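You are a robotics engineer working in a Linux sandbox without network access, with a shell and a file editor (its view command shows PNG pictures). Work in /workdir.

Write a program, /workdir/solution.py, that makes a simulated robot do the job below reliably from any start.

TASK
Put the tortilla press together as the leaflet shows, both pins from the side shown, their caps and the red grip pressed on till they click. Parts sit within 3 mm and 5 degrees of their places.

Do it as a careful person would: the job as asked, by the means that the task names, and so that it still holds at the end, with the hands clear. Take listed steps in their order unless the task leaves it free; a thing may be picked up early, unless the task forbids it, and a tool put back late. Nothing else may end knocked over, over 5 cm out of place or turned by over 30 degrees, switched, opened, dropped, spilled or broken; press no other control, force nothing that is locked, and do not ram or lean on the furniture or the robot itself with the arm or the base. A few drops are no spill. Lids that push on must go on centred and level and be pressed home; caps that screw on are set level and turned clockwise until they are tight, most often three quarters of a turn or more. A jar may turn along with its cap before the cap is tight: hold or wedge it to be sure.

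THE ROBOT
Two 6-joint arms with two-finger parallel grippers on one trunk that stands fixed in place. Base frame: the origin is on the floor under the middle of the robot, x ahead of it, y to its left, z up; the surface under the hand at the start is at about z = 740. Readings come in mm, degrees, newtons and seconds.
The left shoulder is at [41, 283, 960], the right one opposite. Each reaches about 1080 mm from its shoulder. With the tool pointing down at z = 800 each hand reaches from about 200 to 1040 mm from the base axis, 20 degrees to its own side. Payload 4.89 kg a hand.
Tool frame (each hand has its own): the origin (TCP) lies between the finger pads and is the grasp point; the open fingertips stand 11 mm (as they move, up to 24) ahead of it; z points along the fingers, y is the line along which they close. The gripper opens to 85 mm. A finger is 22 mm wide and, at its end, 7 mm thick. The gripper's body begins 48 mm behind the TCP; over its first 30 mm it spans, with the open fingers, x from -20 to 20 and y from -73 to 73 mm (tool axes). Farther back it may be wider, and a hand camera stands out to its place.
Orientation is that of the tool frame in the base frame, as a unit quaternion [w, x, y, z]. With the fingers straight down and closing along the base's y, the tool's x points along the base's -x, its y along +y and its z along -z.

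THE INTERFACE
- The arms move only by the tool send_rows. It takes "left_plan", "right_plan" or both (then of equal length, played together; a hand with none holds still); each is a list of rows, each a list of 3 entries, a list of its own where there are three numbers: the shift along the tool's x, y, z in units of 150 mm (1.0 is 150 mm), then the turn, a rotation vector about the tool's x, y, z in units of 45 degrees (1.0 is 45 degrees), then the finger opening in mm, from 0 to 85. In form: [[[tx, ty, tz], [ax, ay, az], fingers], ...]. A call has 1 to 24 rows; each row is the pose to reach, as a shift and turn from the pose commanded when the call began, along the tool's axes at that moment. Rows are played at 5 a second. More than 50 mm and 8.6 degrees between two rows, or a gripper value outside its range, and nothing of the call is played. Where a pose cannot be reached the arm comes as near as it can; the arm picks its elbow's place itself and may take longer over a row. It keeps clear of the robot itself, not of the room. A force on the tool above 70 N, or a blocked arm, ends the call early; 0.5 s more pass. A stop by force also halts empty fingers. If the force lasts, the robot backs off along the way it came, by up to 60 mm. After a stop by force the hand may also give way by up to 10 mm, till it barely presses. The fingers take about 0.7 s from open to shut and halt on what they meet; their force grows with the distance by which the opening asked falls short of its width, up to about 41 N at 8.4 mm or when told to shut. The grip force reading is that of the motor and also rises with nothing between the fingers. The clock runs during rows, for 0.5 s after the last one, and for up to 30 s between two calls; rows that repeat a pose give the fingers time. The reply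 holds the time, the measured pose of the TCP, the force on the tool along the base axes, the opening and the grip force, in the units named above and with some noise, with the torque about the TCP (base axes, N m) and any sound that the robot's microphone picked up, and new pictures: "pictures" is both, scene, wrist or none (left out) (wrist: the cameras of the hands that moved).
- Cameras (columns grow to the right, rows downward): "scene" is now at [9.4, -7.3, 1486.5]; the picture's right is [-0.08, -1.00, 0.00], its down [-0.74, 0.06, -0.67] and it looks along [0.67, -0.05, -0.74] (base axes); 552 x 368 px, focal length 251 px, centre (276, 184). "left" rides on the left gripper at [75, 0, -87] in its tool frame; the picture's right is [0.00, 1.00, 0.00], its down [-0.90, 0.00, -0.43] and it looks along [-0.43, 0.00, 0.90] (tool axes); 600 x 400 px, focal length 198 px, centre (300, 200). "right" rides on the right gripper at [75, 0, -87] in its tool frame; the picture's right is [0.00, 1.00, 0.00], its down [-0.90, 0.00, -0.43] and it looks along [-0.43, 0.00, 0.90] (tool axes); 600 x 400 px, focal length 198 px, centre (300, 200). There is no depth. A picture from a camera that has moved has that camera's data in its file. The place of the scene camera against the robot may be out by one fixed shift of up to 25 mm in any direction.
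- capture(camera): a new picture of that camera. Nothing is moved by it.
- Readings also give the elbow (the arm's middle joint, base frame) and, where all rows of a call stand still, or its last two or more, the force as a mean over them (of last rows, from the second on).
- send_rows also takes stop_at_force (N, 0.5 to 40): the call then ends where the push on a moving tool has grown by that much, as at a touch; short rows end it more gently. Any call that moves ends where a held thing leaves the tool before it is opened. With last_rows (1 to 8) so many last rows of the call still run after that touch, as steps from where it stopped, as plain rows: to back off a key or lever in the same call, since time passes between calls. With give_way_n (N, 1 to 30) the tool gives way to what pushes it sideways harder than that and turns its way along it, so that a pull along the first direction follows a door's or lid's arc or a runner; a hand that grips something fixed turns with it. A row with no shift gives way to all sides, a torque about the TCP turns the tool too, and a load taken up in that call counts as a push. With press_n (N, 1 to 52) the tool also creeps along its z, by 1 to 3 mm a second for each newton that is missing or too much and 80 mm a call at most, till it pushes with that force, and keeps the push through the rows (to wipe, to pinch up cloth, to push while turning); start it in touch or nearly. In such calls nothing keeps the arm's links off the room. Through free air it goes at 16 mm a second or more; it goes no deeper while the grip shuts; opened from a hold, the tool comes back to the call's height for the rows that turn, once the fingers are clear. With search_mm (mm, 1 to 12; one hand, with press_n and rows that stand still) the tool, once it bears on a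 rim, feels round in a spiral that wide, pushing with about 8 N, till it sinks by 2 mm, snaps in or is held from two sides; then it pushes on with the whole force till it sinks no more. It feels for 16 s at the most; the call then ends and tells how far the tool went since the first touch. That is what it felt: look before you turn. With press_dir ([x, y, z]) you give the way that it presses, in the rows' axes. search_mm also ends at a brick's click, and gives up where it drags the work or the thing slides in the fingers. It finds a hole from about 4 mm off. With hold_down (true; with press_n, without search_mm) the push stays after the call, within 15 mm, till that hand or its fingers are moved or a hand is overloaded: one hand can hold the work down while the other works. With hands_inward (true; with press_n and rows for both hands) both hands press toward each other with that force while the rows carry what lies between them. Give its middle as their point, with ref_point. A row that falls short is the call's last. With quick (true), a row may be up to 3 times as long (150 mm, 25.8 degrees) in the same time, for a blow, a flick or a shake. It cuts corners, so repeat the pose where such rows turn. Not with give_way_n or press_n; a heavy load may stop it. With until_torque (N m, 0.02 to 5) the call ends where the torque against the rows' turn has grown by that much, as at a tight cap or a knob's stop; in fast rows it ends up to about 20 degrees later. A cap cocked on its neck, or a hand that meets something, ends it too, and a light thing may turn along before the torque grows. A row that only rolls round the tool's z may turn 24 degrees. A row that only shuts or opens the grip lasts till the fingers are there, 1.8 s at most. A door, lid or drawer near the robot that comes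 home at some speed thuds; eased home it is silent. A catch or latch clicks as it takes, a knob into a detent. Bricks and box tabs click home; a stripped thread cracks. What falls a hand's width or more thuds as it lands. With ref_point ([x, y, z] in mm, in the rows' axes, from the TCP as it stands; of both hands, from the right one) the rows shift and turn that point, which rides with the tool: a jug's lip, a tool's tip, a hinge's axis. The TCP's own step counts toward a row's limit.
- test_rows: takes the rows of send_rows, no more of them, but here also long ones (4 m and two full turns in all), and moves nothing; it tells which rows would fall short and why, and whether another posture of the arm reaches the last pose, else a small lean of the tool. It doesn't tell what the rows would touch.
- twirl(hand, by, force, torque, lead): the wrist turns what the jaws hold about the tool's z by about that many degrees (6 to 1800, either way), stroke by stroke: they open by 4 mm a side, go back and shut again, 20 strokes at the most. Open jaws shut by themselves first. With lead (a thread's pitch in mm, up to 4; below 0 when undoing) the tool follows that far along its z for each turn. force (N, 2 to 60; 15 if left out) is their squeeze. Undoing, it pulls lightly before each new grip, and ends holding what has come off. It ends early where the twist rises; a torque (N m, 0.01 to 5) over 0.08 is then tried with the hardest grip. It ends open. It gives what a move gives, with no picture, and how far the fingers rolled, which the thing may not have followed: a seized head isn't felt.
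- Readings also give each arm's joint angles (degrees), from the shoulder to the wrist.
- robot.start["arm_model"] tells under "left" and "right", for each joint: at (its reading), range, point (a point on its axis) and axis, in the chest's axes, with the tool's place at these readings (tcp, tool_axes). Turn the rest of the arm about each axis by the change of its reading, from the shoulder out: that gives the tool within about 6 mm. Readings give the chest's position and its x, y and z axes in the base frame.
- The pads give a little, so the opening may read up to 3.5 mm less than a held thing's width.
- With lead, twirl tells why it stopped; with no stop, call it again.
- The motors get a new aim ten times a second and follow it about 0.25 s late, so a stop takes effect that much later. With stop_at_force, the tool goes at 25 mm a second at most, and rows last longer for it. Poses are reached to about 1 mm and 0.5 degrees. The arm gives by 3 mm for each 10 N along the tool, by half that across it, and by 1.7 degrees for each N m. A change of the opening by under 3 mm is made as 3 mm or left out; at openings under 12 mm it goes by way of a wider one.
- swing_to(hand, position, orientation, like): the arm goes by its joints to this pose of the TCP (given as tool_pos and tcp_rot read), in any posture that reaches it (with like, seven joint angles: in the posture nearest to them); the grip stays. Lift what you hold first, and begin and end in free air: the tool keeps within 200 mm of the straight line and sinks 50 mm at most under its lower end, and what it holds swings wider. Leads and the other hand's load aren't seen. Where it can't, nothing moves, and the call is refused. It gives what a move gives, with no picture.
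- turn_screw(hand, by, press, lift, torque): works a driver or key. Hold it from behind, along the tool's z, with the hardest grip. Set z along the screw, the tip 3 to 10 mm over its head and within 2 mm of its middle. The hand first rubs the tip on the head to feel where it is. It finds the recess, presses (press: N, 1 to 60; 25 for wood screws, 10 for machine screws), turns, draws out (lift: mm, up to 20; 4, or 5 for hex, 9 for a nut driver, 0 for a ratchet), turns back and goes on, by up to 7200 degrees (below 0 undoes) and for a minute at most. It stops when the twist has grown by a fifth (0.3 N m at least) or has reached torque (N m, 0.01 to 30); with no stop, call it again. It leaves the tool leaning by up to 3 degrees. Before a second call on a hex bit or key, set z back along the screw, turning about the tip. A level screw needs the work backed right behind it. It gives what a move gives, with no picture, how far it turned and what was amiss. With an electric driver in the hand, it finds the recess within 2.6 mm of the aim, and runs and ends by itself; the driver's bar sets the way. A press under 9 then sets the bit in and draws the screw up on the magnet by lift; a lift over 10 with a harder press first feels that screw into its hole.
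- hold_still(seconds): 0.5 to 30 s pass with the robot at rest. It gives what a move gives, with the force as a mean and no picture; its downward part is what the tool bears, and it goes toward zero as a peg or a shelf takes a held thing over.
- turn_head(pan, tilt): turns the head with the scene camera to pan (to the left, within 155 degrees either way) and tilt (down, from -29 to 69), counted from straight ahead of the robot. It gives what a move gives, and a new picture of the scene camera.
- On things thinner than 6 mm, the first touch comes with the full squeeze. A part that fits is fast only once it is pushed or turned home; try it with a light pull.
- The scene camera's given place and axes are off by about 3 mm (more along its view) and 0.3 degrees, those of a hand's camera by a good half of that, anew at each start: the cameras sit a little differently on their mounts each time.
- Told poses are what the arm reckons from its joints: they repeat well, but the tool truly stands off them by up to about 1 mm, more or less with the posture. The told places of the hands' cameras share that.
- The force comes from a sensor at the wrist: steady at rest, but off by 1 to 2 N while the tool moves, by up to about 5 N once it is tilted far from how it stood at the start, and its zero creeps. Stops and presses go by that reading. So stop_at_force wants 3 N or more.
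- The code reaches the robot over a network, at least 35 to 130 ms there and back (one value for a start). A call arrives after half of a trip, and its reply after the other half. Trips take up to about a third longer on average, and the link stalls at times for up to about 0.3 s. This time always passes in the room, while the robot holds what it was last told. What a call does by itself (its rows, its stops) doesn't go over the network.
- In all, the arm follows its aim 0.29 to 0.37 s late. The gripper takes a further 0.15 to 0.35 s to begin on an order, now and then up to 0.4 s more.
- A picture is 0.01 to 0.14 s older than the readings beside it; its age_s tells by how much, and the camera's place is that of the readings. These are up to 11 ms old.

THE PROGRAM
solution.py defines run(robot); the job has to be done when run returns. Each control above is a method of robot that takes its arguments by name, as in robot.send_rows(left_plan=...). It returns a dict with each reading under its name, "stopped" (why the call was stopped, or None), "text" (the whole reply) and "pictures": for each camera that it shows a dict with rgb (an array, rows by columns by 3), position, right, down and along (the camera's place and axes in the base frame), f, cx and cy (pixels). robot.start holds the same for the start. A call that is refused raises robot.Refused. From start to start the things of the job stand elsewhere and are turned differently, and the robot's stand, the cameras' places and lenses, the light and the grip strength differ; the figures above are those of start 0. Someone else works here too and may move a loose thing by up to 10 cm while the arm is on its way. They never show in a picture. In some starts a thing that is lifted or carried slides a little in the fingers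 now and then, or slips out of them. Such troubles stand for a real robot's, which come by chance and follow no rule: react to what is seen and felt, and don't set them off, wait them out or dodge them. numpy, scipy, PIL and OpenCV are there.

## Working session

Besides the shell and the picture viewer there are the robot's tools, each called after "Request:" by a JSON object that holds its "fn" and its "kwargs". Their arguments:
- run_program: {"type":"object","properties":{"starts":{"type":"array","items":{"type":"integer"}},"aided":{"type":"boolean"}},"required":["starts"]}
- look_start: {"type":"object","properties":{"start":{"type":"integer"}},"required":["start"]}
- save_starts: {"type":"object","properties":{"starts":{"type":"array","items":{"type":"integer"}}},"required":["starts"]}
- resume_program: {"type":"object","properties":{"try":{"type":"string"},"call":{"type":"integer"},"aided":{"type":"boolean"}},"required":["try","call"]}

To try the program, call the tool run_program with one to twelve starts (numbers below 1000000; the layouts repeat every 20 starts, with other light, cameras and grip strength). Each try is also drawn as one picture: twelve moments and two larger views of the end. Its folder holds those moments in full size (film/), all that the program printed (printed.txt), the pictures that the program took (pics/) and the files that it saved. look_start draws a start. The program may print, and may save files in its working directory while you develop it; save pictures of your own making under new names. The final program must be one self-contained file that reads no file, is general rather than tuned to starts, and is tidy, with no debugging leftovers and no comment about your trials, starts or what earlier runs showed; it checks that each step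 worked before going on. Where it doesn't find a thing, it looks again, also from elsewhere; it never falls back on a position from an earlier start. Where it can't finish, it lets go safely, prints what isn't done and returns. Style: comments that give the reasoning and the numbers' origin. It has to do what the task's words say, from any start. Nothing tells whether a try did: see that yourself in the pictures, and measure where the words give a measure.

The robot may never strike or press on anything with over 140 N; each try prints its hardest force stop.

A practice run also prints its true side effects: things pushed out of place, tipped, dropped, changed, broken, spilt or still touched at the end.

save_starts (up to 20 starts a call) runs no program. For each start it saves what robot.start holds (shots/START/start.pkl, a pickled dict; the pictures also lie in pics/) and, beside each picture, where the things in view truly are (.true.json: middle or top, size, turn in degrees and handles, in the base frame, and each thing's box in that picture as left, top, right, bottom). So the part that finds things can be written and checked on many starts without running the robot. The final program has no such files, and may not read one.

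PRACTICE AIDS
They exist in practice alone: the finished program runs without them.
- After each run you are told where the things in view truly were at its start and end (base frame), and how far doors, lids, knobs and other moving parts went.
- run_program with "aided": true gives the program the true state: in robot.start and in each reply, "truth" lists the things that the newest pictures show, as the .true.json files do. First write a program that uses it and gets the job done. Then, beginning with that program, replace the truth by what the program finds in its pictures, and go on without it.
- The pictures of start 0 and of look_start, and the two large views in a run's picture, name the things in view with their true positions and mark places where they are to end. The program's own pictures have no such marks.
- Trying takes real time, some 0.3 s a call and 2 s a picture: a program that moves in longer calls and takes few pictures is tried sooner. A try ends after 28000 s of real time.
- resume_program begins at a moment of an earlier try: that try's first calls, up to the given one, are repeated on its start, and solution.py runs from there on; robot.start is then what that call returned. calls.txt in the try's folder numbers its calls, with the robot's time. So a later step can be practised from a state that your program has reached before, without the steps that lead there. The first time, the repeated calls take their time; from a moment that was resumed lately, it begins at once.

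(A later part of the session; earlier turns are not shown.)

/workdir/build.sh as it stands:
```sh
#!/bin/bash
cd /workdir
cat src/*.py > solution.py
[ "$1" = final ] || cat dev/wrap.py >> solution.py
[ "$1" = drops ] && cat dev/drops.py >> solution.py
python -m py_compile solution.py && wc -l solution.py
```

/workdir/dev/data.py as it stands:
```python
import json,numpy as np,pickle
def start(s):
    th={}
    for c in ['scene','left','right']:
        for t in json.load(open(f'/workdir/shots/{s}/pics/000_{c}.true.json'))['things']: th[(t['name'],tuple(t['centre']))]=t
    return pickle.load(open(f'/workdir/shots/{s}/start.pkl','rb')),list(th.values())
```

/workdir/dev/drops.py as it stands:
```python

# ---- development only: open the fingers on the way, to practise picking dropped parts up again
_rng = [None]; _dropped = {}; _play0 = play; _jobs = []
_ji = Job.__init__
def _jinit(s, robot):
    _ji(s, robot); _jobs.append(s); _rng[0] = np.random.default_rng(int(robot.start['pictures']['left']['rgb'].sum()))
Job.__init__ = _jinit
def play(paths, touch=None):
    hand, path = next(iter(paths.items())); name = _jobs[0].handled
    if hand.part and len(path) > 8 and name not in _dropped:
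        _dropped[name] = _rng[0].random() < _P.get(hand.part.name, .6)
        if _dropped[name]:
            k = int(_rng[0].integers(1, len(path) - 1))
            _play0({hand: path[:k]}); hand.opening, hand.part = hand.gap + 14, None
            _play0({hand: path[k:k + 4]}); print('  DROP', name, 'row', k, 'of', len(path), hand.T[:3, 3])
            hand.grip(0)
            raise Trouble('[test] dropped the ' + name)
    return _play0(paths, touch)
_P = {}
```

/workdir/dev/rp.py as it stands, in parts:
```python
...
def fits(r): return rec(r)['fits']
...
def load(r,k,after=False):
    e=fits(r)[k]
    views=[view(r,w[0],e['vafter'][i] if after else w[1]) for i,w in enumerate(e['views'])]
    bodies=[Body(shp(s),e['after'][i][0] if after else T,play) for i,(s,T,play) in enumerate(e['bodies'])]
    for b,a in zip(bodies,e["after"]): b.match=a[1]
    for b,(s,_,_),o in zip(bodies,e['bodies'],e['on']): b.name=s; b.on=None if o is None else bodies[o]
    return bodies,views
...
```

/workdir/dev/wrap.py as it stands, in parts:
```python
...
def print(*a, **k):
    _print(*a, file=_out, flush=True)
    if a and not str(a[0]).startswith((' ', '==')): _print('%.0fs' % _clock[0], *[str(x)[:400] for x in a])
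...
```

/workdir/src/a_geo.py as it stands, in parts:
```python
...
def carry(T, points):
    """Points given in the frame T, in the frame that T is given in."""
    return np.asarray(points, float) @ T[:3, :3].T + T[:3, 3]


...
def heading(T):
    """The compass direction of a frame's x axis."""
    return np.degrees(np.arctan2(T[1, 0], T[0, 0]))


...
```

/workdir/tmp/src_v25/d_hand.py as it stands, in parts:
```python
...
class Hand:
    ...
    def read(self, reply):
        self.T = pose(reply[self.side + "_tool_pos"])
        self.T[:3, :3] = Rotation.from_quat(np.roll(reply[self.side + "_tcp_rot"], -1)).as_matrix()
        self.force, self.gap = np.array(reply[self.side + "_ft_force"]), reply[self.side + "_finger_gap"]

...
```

View /workdir/runs/026_start66/film.png

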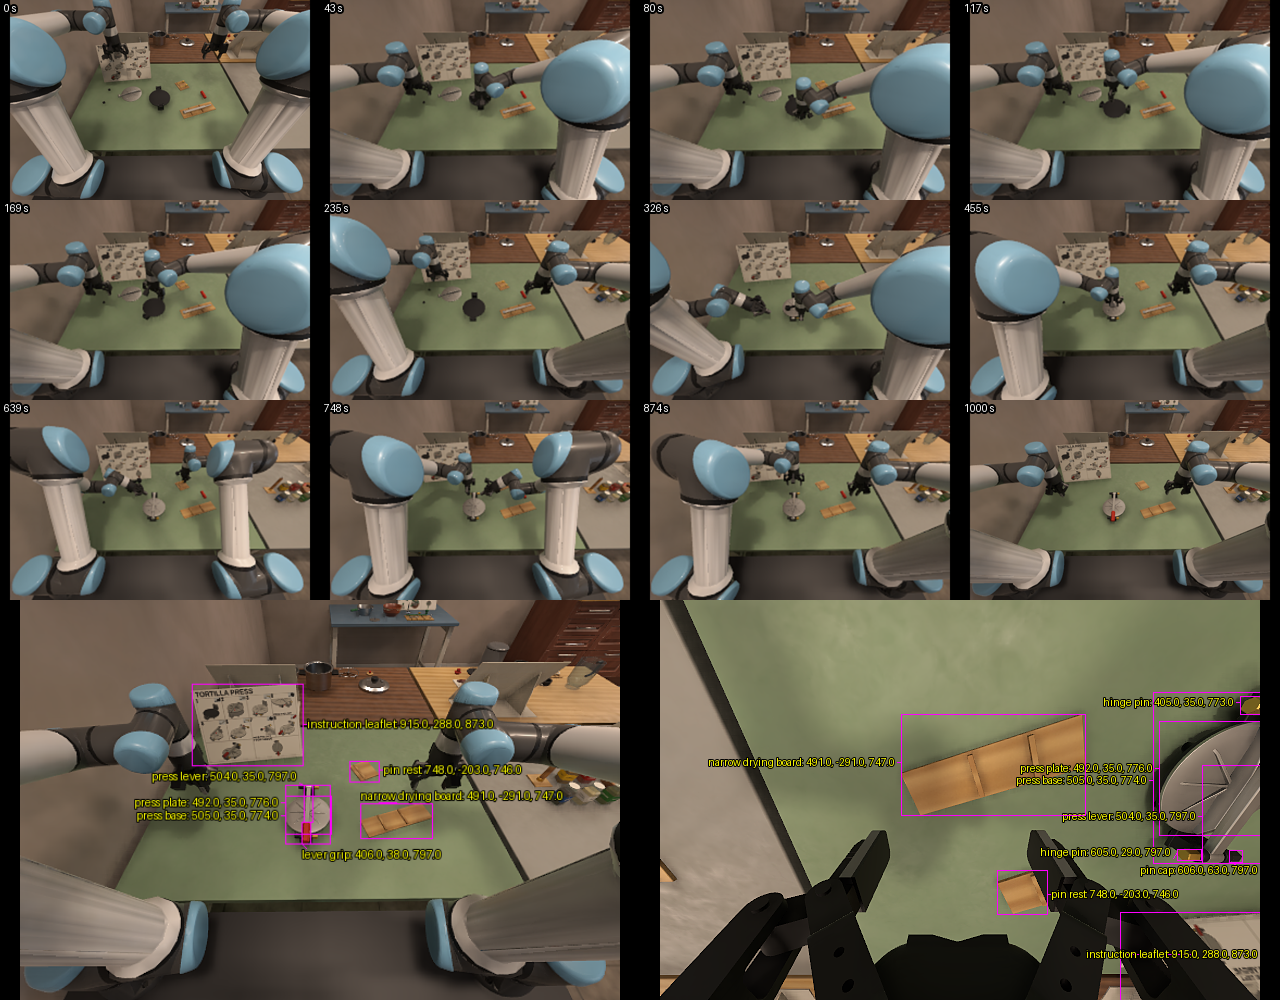

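```bash
cd /workdir && sed -n 158,215p runs/026_start66/log.txt | cut -c1-330
```

```text
  fit 1071 sight [74, 75] pin 0.86 at [588.2 -62.1 805.8] | base 0.50 at [505.8  35.1 773.4] h -91.7 | plate 0.77 at [491.8  35.4 775.9] | pin 0.99 at [405.7  35.3 772.3] | cap 0.96 at [406.8  69.  772.5] | lever 0.72 at [503.4  35.9 796.4]
  slid [ 0.1  0.   0.4 -0.1  0.3  0.3] gap 18.5
  feel ......................... short 0.7 aside [-0.6 -0.7 -0.8]
   686s #348 let_go r [604.1  -2.6 814.2] F [-0.1 -0.8 -0.7] gap 30.5  
  fit 1072 inspect [76, 77] base 0.57 at [505.7  34.6 774. ] h -91.7 | plate 0.95 at [492.1  35.1 776.5] | pin 0.83 at [405.2  34.7 773. ] | cap 0.76 at [406.7  68.5 773. ] | lever 0.76 at [503.3  35.1 797. ] | pin 0.95 at [605.1  29.4 796.9]
  off plate [0.8 0.4] plate's pin [0.2 0.4] plate's cap [0.1 0.2] lever [0.8 0.1] lever's pin [0.7 0.4]
== ('slide_on', "lever's cap") 699s #354 cpu 77
  recognise [57] 1.48 cap 0.00 at [562.3 419.8 748. ]
  recognise [58] 0.88 cap 0.00 at [413.7   9.5 748. ]
  recognise [59] 1.68 cap 0.00 at [562.  419.7 748. ]
  recognise [79, 78] 1.55 cap 0.00 at [561.9 421.3 748. ]
  refine 1233 [79, 78, 80] cap 0.95 at [561.6 421.2 748.1] [94 57 84 54] slant 0
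  refine 1237 [79, 78, 80]  [54 57 62] slant 0
  fit 1240 find [80] cap 0.93 at [561.2 421.1 748. ]
   720s #363 close_on l [559.2 425.3 765.3] F [-0.4 -0.9  1.2] gap 34.3  
   722s #364 close_on l [559.2 425.4 765.4] F [-0.1 -1.   1.3] gap 18.5  
   730s #366 touch_with r [603.2 -31.3 804. ] F [-0.9 -2.3 -1.3] gap 0.0 TOUCH 
  fit 1242 sight [81, 82] cap 0.98 at [606.8  88.9 798.2] | base 0.32 at [504.5  33.1 773.7] h -92.1 | plate 0.77 at [490.2  33.6 776.3] | pin 0.79 at [404.2  33.2 772.6] | cap 0.91 at [405.4  67.  772.5] | lever 0.76 at [502.1  33.3 796.5] | pin 0.72 at [604.4  27.6 796.6]
  slid [-0.3 -0.   1.   0.2 -0.  -0. ] gap 18.5
  feel .. 9(4 0 0)  6(9 -1 0)  6(9 -1 1)  6(8 -1 0)  6(8 -1 1)  6(8 -1 1)  short 8.7 aside [0.3 8.7 1.4]
  fit 1244 sight [83, 84] cap 0.94 at [605.7  88.4 796.8] | base 0.32 at [504.   32.7 773.8] h -92.1 | plate 0.81 at [489.7  33.2 776.4] | pin 0.75 at [403.8  32.9 772.7] | cap 0.92 at [404.8  66.8 772.5] | lever 0.71 at [501.8  33.  796.6] | pin 0.75 at [604.1  27.2 796.9]
  slid [-0.4 -0.1  1.2  0.1 -0.   0. ] gap 18.5
  feel .. 8(5 0 0)  6(9 -0 1)  6(8 -0 1)  6(9 -0 1)  6(8 -0 1)  short 8.8 aside [0.4 8.8 0.9]
  fit 1246 sight [85, 86] cap 0.93 at [606.4  87.9 797.3] | base 0.32 at [504.   32.5 773.9] h -92.1 | plate 0.83 at [489.7  33.2 776.5] | pin 0.79 at [403.8  32.8 772.7] | cap 0.93 at [404.8  66.7 772.5] | lever 0.69 at [501.8  32.9 796.7] | pin 0.69 at [604.   27.  796.9]
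  slid [-0.5 -0.2  1.4  0.1 -0.   0. ] gap 18.5
  feel .. 9(5 -1 -0)  6(9 -1 0)  6(9 -1 0)  6(8 -1 0)  6(8 -1 0)  short 9.0 aside [0.3 9.  0.3]
  fit 1248 sight [87, 88] cap 0.94 at [605.8  88.2 797.3] | base 0.32 at [504.   32.6 773.9] h -92.1 | plate 0.82 at [489.7  33.2 776.4] | pin 0.80 at [403.8  32.9 772.7] | cap 0.90 at [404.8  66.8 772.4] | lever 0.71 at [501.8  33.  796.7] | pin 0.66 at [604.   27.4 796.7]
  slid [-0.4 -0.2  1.2  0.1 -0.   0.1] gap 18.5
  feel .. 9(4 -2 -0) . 4(2 -3 -2)  1(2 -1 -0)  0(4 -1 0)  short 0.5 aside [-0.7  0.6 -0.6]
   796s #415 let_go l [606.6  66.7 815.6] F [-0.3 -0.4  0.5] gap 30.0  
  fit 1249 inspect [89, 90] base 0.51 at [506.   34.4 773.3] h -91.6 | plate 0.95 at [492.4  34.8 775.7] | pin 0.74 at [405.6  34.4 772.3] | cap 0.78 at [407.   68.  772.3] | lever 0.74 at [503.6  35.2 796.3] | pin 0.81 at [605.3  29.6 796.1] | cap 0.99 at [606.3  64.5 795.9]
  off plate [0.7 0.3] plate's pin [0.3 0.5] plate's cap [0.1 0.1] lever [1.8 0.1] lever's pin [0.9 0.7] lever's cap [1.8 0.5]
== ('press_home', "lever's cap") 809s #421 cpu 85
   817s #423 touch_with l [607.3  96.6 804.3] F [-1.9  1.5  2. ] gap 0.0  
   823s #425 touch_with r [604.1 -32.7 804.4] F [-0.9 -2.2 -1.4] gap 0.0 TOUCH 
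   824s #426 press_home l [607.4  96.8 804.3] F [-1.7  4.3  2.6] gap 0.0 r [604.2 -32.6 804.5] F [-1.1 -4.  -1.5] gap 0.0  
   826s #427 press_home l [607.7  96.7 804.5] F [-1.8  9.7  2.6] gap 0.0 r [604.7 -32.  804.5] F [-2.  -9.4 -1.4] gap 0.0  
   827s #428 press_home l [608.4  96.7 805. ] F [-2.  12.7  2.3] gap 0.0 r [604.8 -31.8 804.7] F [ -2.5 -12.8  -1.2] gap 0.0  
   828s #429 press_home l [608.   96.  805.3] F [-2.2 17.   2. ] gap 0.0 r [605.  -31.7 804.9] F [ -2.5 -16.3  -1.2] gap 0.0  
   829s #430 press_home l [608.   95.9 805. ] F [-2.  21.   2.6] gap 0.0 r [604.5 -31.2 805.3] F [ -1.6 -20.6  -1.3] gap 0.0  ['heard: snap']
   831s #431 press_home l [607.9 104.6 804.5] F [-2.3  1.2  1.9] gap 0.0 r [603.9 -40.3 804.6] F [-1.1 -0.5 -0.9] gap 0.0  
  fit 1250 inspect [91, 92] base 0.49 at [505.9  34.3 773.5] h -91.7 | plate 0.94 at [492.4  34.8 776. ] | pin 0.74 at [405.5  34.5 772.5] | cap 0.76 at [407.1  68.1 772.5] | lever 0.73 at [503.6  35.1 796.5] | pin 0.91 at [605.1  28.9 796.4] | cap 1.00 at [606.3  62.3 796.4]
  off plate [0.9 0.4] plate's pin [0.2 0.4] plate's cap [0.2 0.2] lever [1.5 0.1] lever's pin [0.5 0.7] lever's cap [0.1 0.5]
== ('centre', 'lever') 843s #436 cpu 85
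   857s #440 close_on r [518.6  34.5 815.3] F [-0.5 -0.5 -0.1] gap 43.7  
   859s #441 close_on r [518.8  34.6 815.2] F [-1.1 -1.   0.1] gap 16.1  
   861s #442 let_go r [518.8  34.6 815.2] F [-0.4 -0.7 -0.4] gap 28.1  
  fit 1251 inspect [93, 94] base 0.49 at [506.   34.5 773.3] h -91.6 | plate 0.94 at [492.3  35.  775.8] | pin 0.75 at [405.5  34.5 772.4] | cap 0.77 at [406.9  68.2 772.4] | lever 0.70 at [503.6  34.5 796.3] | pin 0.82 at [605.3  29.  796.2] | cap 1.00 at [607.   62.4 796.4]
  off plate [0.9 0.3] plate's pin [0.1 0.5] plate's cap [0.2 0.1] lever [0.5 0.1] lever's pin [0.4 0.7] lever's cap [0.1 0.2]
== ('slide_on', 'grip') 874s #449 cpu 86
  recognise [58] 1.51 grip 0.00 at [ 631.2 -361.7  751.5]
  recognise [60] 1.81 grip 0.00 at [ 630.4 -361.7  751.5]
  recognise [62] 1.36 grip 0.00 at [ 630.2 -361.   751.5]
  recognise [96, 95] 1.80 grip 0.00 at [ 630.6 -360.6  751.2]
  refine 1304 [96, 95, 97] grip 0.98 at [ 630.7 -360.5  751.3] [98 87] slant 0
  fit 1306 find [97] grip 0.99 at [ 630.8 -360.4  751.3]
   892s #458 close_on r [ 626.2 -361.7  769.3] F [-0.3 -0.5 -0.7] gap 42.5  
   894s #459 close_on r [ 626.2 -361.7  769.5] F [-0.2 -0.7 -0.1] gap 25.2  
```

```bash
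cd /workdir && cat tmp/show.py dev/rp.py; cat tmp/resight.py | head -50
```

```text
exec(open('/workdir/dev/vt.py').read()); exec(open('/workdir/dev/rp.py').read())
# usage: show.py out cols size run.start:fit[:full][:raw][:x,y,h] ...
out,cols,size=sys.argv[1],int(sys.argv[2]),int(sys.argv[3]);T=[]
for a in sys.argv[4:]:
    p=a.split(':');b,v=load(p[0],int(p[1]),True)
    crops=[np.array(eval(q),float) for q in p[2:] if ',' in q]
    for i,w in enumerate(v):
        crop=np.array((0,-100,600,500)) if 'full' in p else None
        if crops: c=crops[min(i,len(crops)-1)];crop=np.r_[c[:2]-c[2],c[:2]+c[2]]
        im=draw(w,[] if 'raw' in p else b,crop=crop,size=size)
        im=cv2.resize(im,(size,size));cv2.putText(im,':'.join(p[:2])+' v%d'%w.n,(4,14),0,.45,(255,255,255));T.append(im)
sheet(T,out,cols)
# replay of recorded fits: exec after vt.py
SH={'press base':BASE,'press plate':PLATE,'press lever':LEVER,'hinge pin':PIN,'pin cap':CAP,'lever grip':GRIP}
C0={'press base':[0,1,34],'press plate':[0,-13,13.5],'press lever':[0,-102.5,0],'hinge pin':[-19,0,0],'pin cap':[0,0,0],'lever grip':[0,0,0]}
def rundir(r):
    return glob.glob('/workdir/runs/%03d_*'%r)[0] if isinstance(r,int) else '/workdir/runs/%03d_start%s'%(int(r.split('.')[0]),r.split('.')[1])
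_F={}
def rec(r):
    if r not in _F: _F[r]=pickle.load(open(rundir(r)+'/fits.pkl','rb'))
    return _F[r]
def fits(r): return rec(r)['fits']
def shp(s): return SH[s] if isinstance(s,str) else Shape(s[0],*s[1])
def pic(r,n,f): return dict(rgb=cv2.imread(rundir(r)+'/v%03d.png'%n)[...,::-1].copy(),f=f,cx=300.,cy=200.)
def view(r,n,T=None):
    n,T0,play,hid,f,truth=rec(r)['views'][n]
    v=View(pic(r,n,f),T0 if T is None else T,[Body(shp(s),H) for s,H in hid],play); v.n=n; v.truth=truth; return v
def load(r,k,after=False):
    e=fits(r)[k]
    views=[view(r,w[0],e['vafter'][i] if after else w[1]) for i,w in enumerate(e['views'])]
    bodies=[Body(shp(s),e['after'][i][0] if after else T,play) for i,(s,T,play) in enumerate(e['bodies'])]
    for b,a in zip(bodies,e["after"]): b.match=a[1]
    for b,(s,_,_),o in zip(bodies,e['bodies'],e['on']): b.name=s; b.on=None if o is None else bodies[o]
    return bodies,views
def err(b,views):
    c=carry(b.T,C0[b.name]); ts=[t for v in views for t in v.truth if t['name']==b.name]
    if not ts: return np.full(3,np.nan),None
    t=min(ts[::-1],key=lambda t:norm(c-t['centre'])); return c-t['centre'],t
exec(open("/workdir/dev/vt.py").read()); exec(open("/workdir/src/d_hand.py").read()); exec(open("/workdir/src/e_job.py").read()); exec(open("/workdir/dev/rp.py").read())
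import types,re
P={'press plate':THE_PLATE,'press lever':THE_LEVER,'hinge pin':THE_PIN,'pin cap':THE_CAP,'lever grip':THE_GRIP}
out=collections.defaultdict(list)
for d in sorted(glob.glob('/workdir/runs/%s_*'%sys.argv[1])):
    r='%d.%s'%(int(d.split('/')[-1][:3]),d.split('start')[1])
    F=fits(r); V=rec(r)['views']; gaps=[float(x) for x in re.findall(r'slid .* gap (\S+)',open(d+'/log.txt').read())]
    for k,e in enumerate(F):
        if e['who'][0]=='sight' and e['reach']==5 and e['bodies'][0][0] in sys.argv[2]:
            name=e['bodies'][0][0]; part=P[name]; n=e['views'][0][0]
            bodies,views=load(r,k)
            T=V[n][3][0][1]; pd=V[n][3][0][0][1][0]; gap=2*np.abs(pd[:,1]).min()
            hand=types.SimpleNamespace(T=T,part=part,held=inv(part.grasp),gap=gap,look=lambda:views[0],other=types.SimpleNamespace(look=lambda p:views[1]))
            job=Job.__new__(Job); job.press=lambda:{('base' if i==0 else i):b for i,b in enumerate(bodies[1:])}
            try: job.sight(hand,len(views)>1)
            except Trouble as t: print(r,k,t); continue
            B=T@hand.held; c=carry(B,C0[name]); ts=[t for t in V[n][5] if t['name']==name]
            if not ts: continue
            t=min(ts,key=lambda t:norm(c-t['centre']))
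            nom=carry(inv(part.grasp),C0[name]); tr=carry(inv(T),t['centre'])-nom; me=carry(inv(T),c)-nom
            sl=twist(hand.held@part.grasp)
            out[name].append((me-tr,'%s:%d true x%5.1f z%5.1f tilt%4d | meas x%5.1f z%5.1f pitch %5.1f'%(r,k,tr[0],tr[2],t['tilt'],me[0],me[2],sl[4])))
for n,l in out.items():
    E=np.array([x[0] for x in l]); print(n,len(l),'mean',E.mean(0),'sd',E.std(0)); print(*[x[1] for x in l if np.abs(x[0]-E.mean(0)).max()>2],sep='\n')
```

```bash
cd /workdir && python tmp/show.py tmp/a.png 2 620 26.66:1242:300,270,70:300,270,90 26.66:1242:raw:300,270,70:300,270,90 2>&1 | tail -3
```

```text
(no output)
```

View /workdir/tmp/a.png

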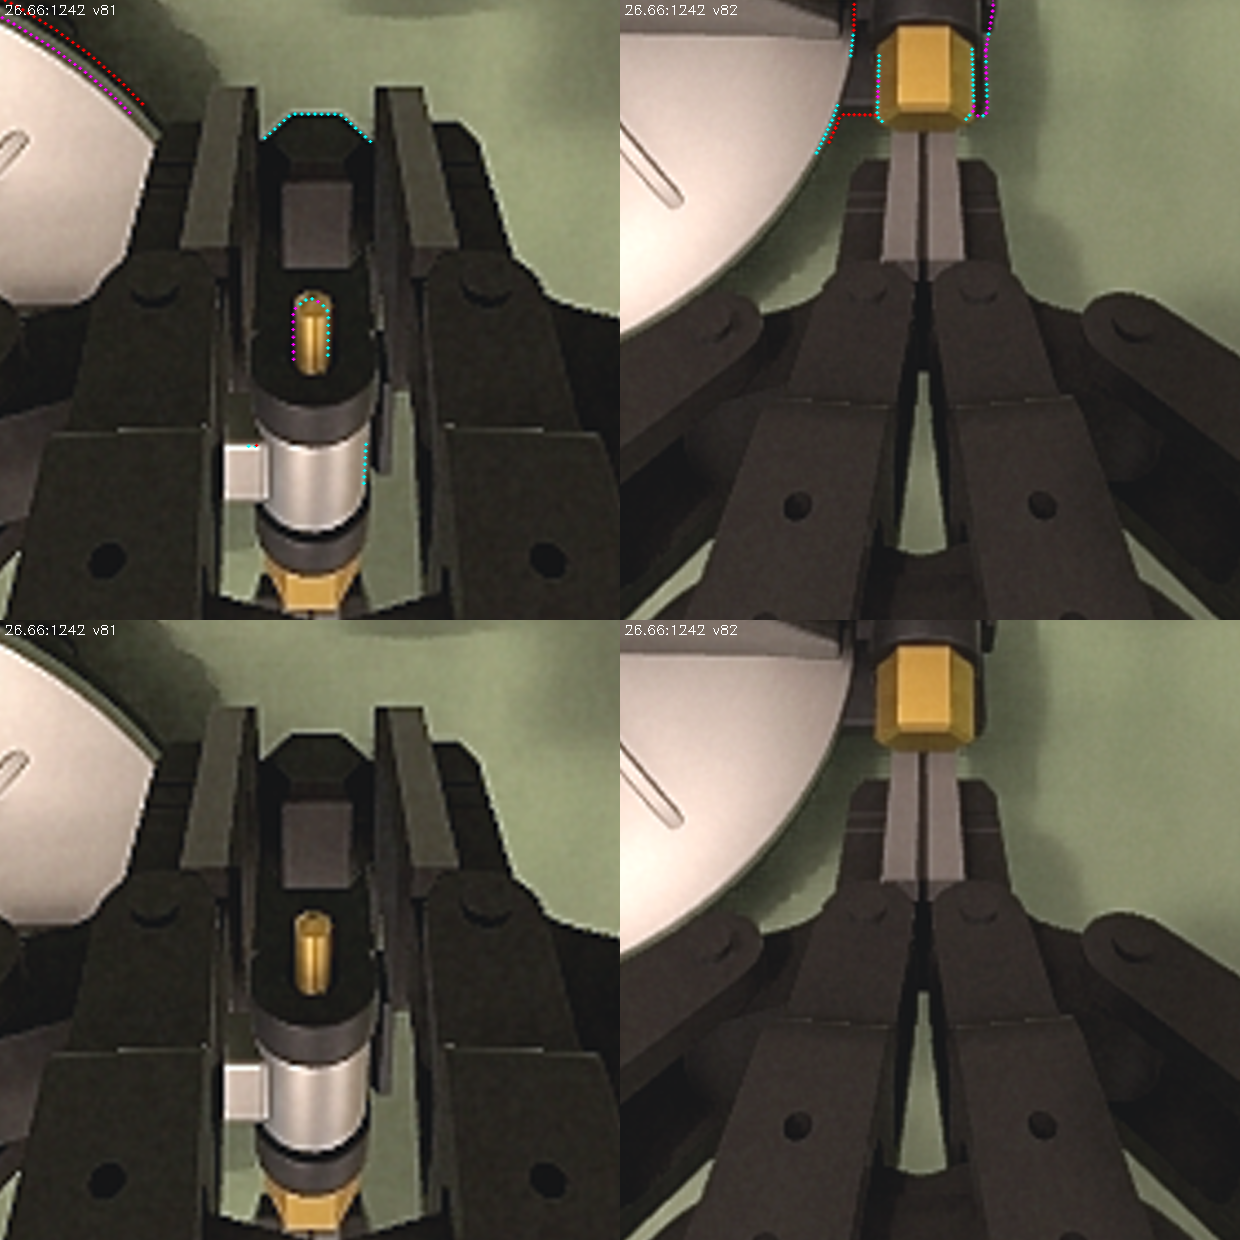

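```bash
cd /workdir && cat > tmp/leafclr.py <<'EOF'
exec(open('/workdir/dev/vt.py').read()); exec(open('/workdir/dev/rp.py').read())
import json
leaf={};allt={}
dirs=sorted(glob.glob('runs/019_*')+glob.glob('runs/023_*')+glob.glob('runs/024_*')+glob.glob('runs/026_*'))
for d in dirs:
    s=int(d.split('start')[1])%20
    for n,v in sorted(pickle.load(open(d+'/fits.pkl','rb'))['views'].items()):
        for t in v[5]:
            if 'leaflet' in t['name']: leaf[s]=t
            if n<=10 and t['name'] in('pin cap','lever grip','press plate'): allt.setdefault(s,{}).setdefault((t['name'],round(t['centre'][0]/15),round(t['centre'][1]/15)),t)
def lp(t):
    y=np.radians(t['yaw']); ex=np.array([np.cos(y),np.sin(y),0]); ey=np.array([-np.sin(y),np.cos(y),0])
    c=np.array(t['centre'])-ey*29; up=ey*np.sin(np.radians(27))+np.array([0,0,np.cos(np.radians(27))])
    u,w=np.meshgrid(np.arange(-210,211,5.),np.arange(-148,149,5.))
    return (c+u[...,None]*ex+w[...,None]*up).reshape(-1,3)
from scipy.spatial import cKDTree
res={}
for d in dirs:
    s=int(d.split('start')[1])%20; K=cKDTree(lp(leaf[s]))
    for n,v in pickle.load(open(d+'/fits.pkl','rb'))['views'].items():
        if n<=2 or len(v[3])<2: continue
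        for sh,H in v[3]:
            pts=np.vstack([((p[:,None]+p)/2).reshape(-1,3) for p in sh[1]])
            for dz in ((0,45) if H[2,3]<830 else (0,)):
                dd=K.query(carry(H,pts)-[0,0,dz])[0].min()
                if dd<res.get(s,(1e9,))[0]: res[s]=(dd,d,n,H[:3,3].round(0),round(heading(H)))
for s in sorted(res):
    K=cKDTree(lp(leaf[s]))
    print(s,leaf[s]['centre'][:2],leaf[s]['yaw'],'clear %.0f'%res[s][0],*res[s][1:],'| parts',sorted('%s %.0f'%(t['name'].split()[1],K.query(t['centre'])[0]) for t in allt[s].values() if K.query(t['centre'])[0]<150))
EOF
python tmp/leafclr.py
```

```text
0 [961.0, 313.0] -95.0 clear 10 runs/023_start40 83 [816. 224. 811.] 132 | parts ['cap 100', 'plate 133']
1 [958.0, 266.0] -89.0 clear 71 runs/024_start41 75 [748. 347. 811.] 53 | parts ['cap 116']
2 [981.0, 420.0] -109.0 clear 94 runs/023_start42 86 [ 840.  171. 1030.] 180 | parts []
3 [917.0, 310.0] -91.0 clear 1 runs/023_start43 110 [788. 158. 811.] -39 | parts ['cap 40', 'cap 90']
4 [890.0, 353.0] -94.0 clear 20 runs/024_start44 60 [734. 359. 810.] 94 | parts ['cap 61']
5 [949.0, 112.0] -87.0 clear 20 runs/024_start45 60 [ 912. -216.  818.] 75 | parts ['plate 138']
6 [915.0, 288.0] -83.0 clear 61 runs/019_start26 52 [696. 420. 810.] 107 | parts ['cap 105']
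7 [892.0, 127.0] -92.0 clear 51 runs/023_start47 149 [ 774. -114.  865.] 176 | parts ['cap 100', 'cap 139', 'plate 146']
8 [890.0, 162.0] -85.0 clear 9 runs/019_start28 40 [737. 275. 811.] 66 | parts ['cap 50', 'cap 72']
9 [1024.0, 255.0] -88.0 clear 1 runs/026_start69 65 [893. 340. 810.] 64 | parts ['cap 36']
10 [1028.0, 239.0] -88.0 clear 13 runs/019_start30 71 [876. 343. 810.] 74 | parts ['cap 55']
11 [869.0, 275.0] -86.0 clear 18 runs/023_start51 47 [706. 414. 810.] 63 | parts ['cap 60']
12 [971.0, 328.0] -98.0 clear 13 runs/019_start32 58 [817. 302. 810.] 70 | parts ['cap 54']
13 [1024.0, 178.0] -86.0 clear 57 runs/019_start33 51 [819. 336. 811.] 56 | parts ['cap 101']
14 [939.0, 226.0] -109.0 clear 104 runs/019_start34 55 [ 747. -146.  818.] 56 | parts []
15 [931.0, 219.0] -86.0 clear 105 runs/019_start35 50 [670. 353. 810.] 107 | parts []
16 [945.0, 256.0] -88.0 clear 125 runs/019_start36 36 [676. 151. 816.] 11 | parts []
17 [848.0, 329.0] -82.0 clear 70 runs/019_start37 61 [636. 328. 810.] 93 | parts ['cap 115', 'cap 134']
18 [927.0, 357.0] -92.0 clear 84 runs/019_start38 63 [703. 402. 811.] 92 | parts ['cap 128', 'plate 149']
19 [977.0, 104.0] -98.0 clear 123 runs/019_start39 70 [688.   8. 808.] -36 | parts []
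```

```bash
cd /workdir && ./build.sh drops
```

```text
1253 solution.py
```

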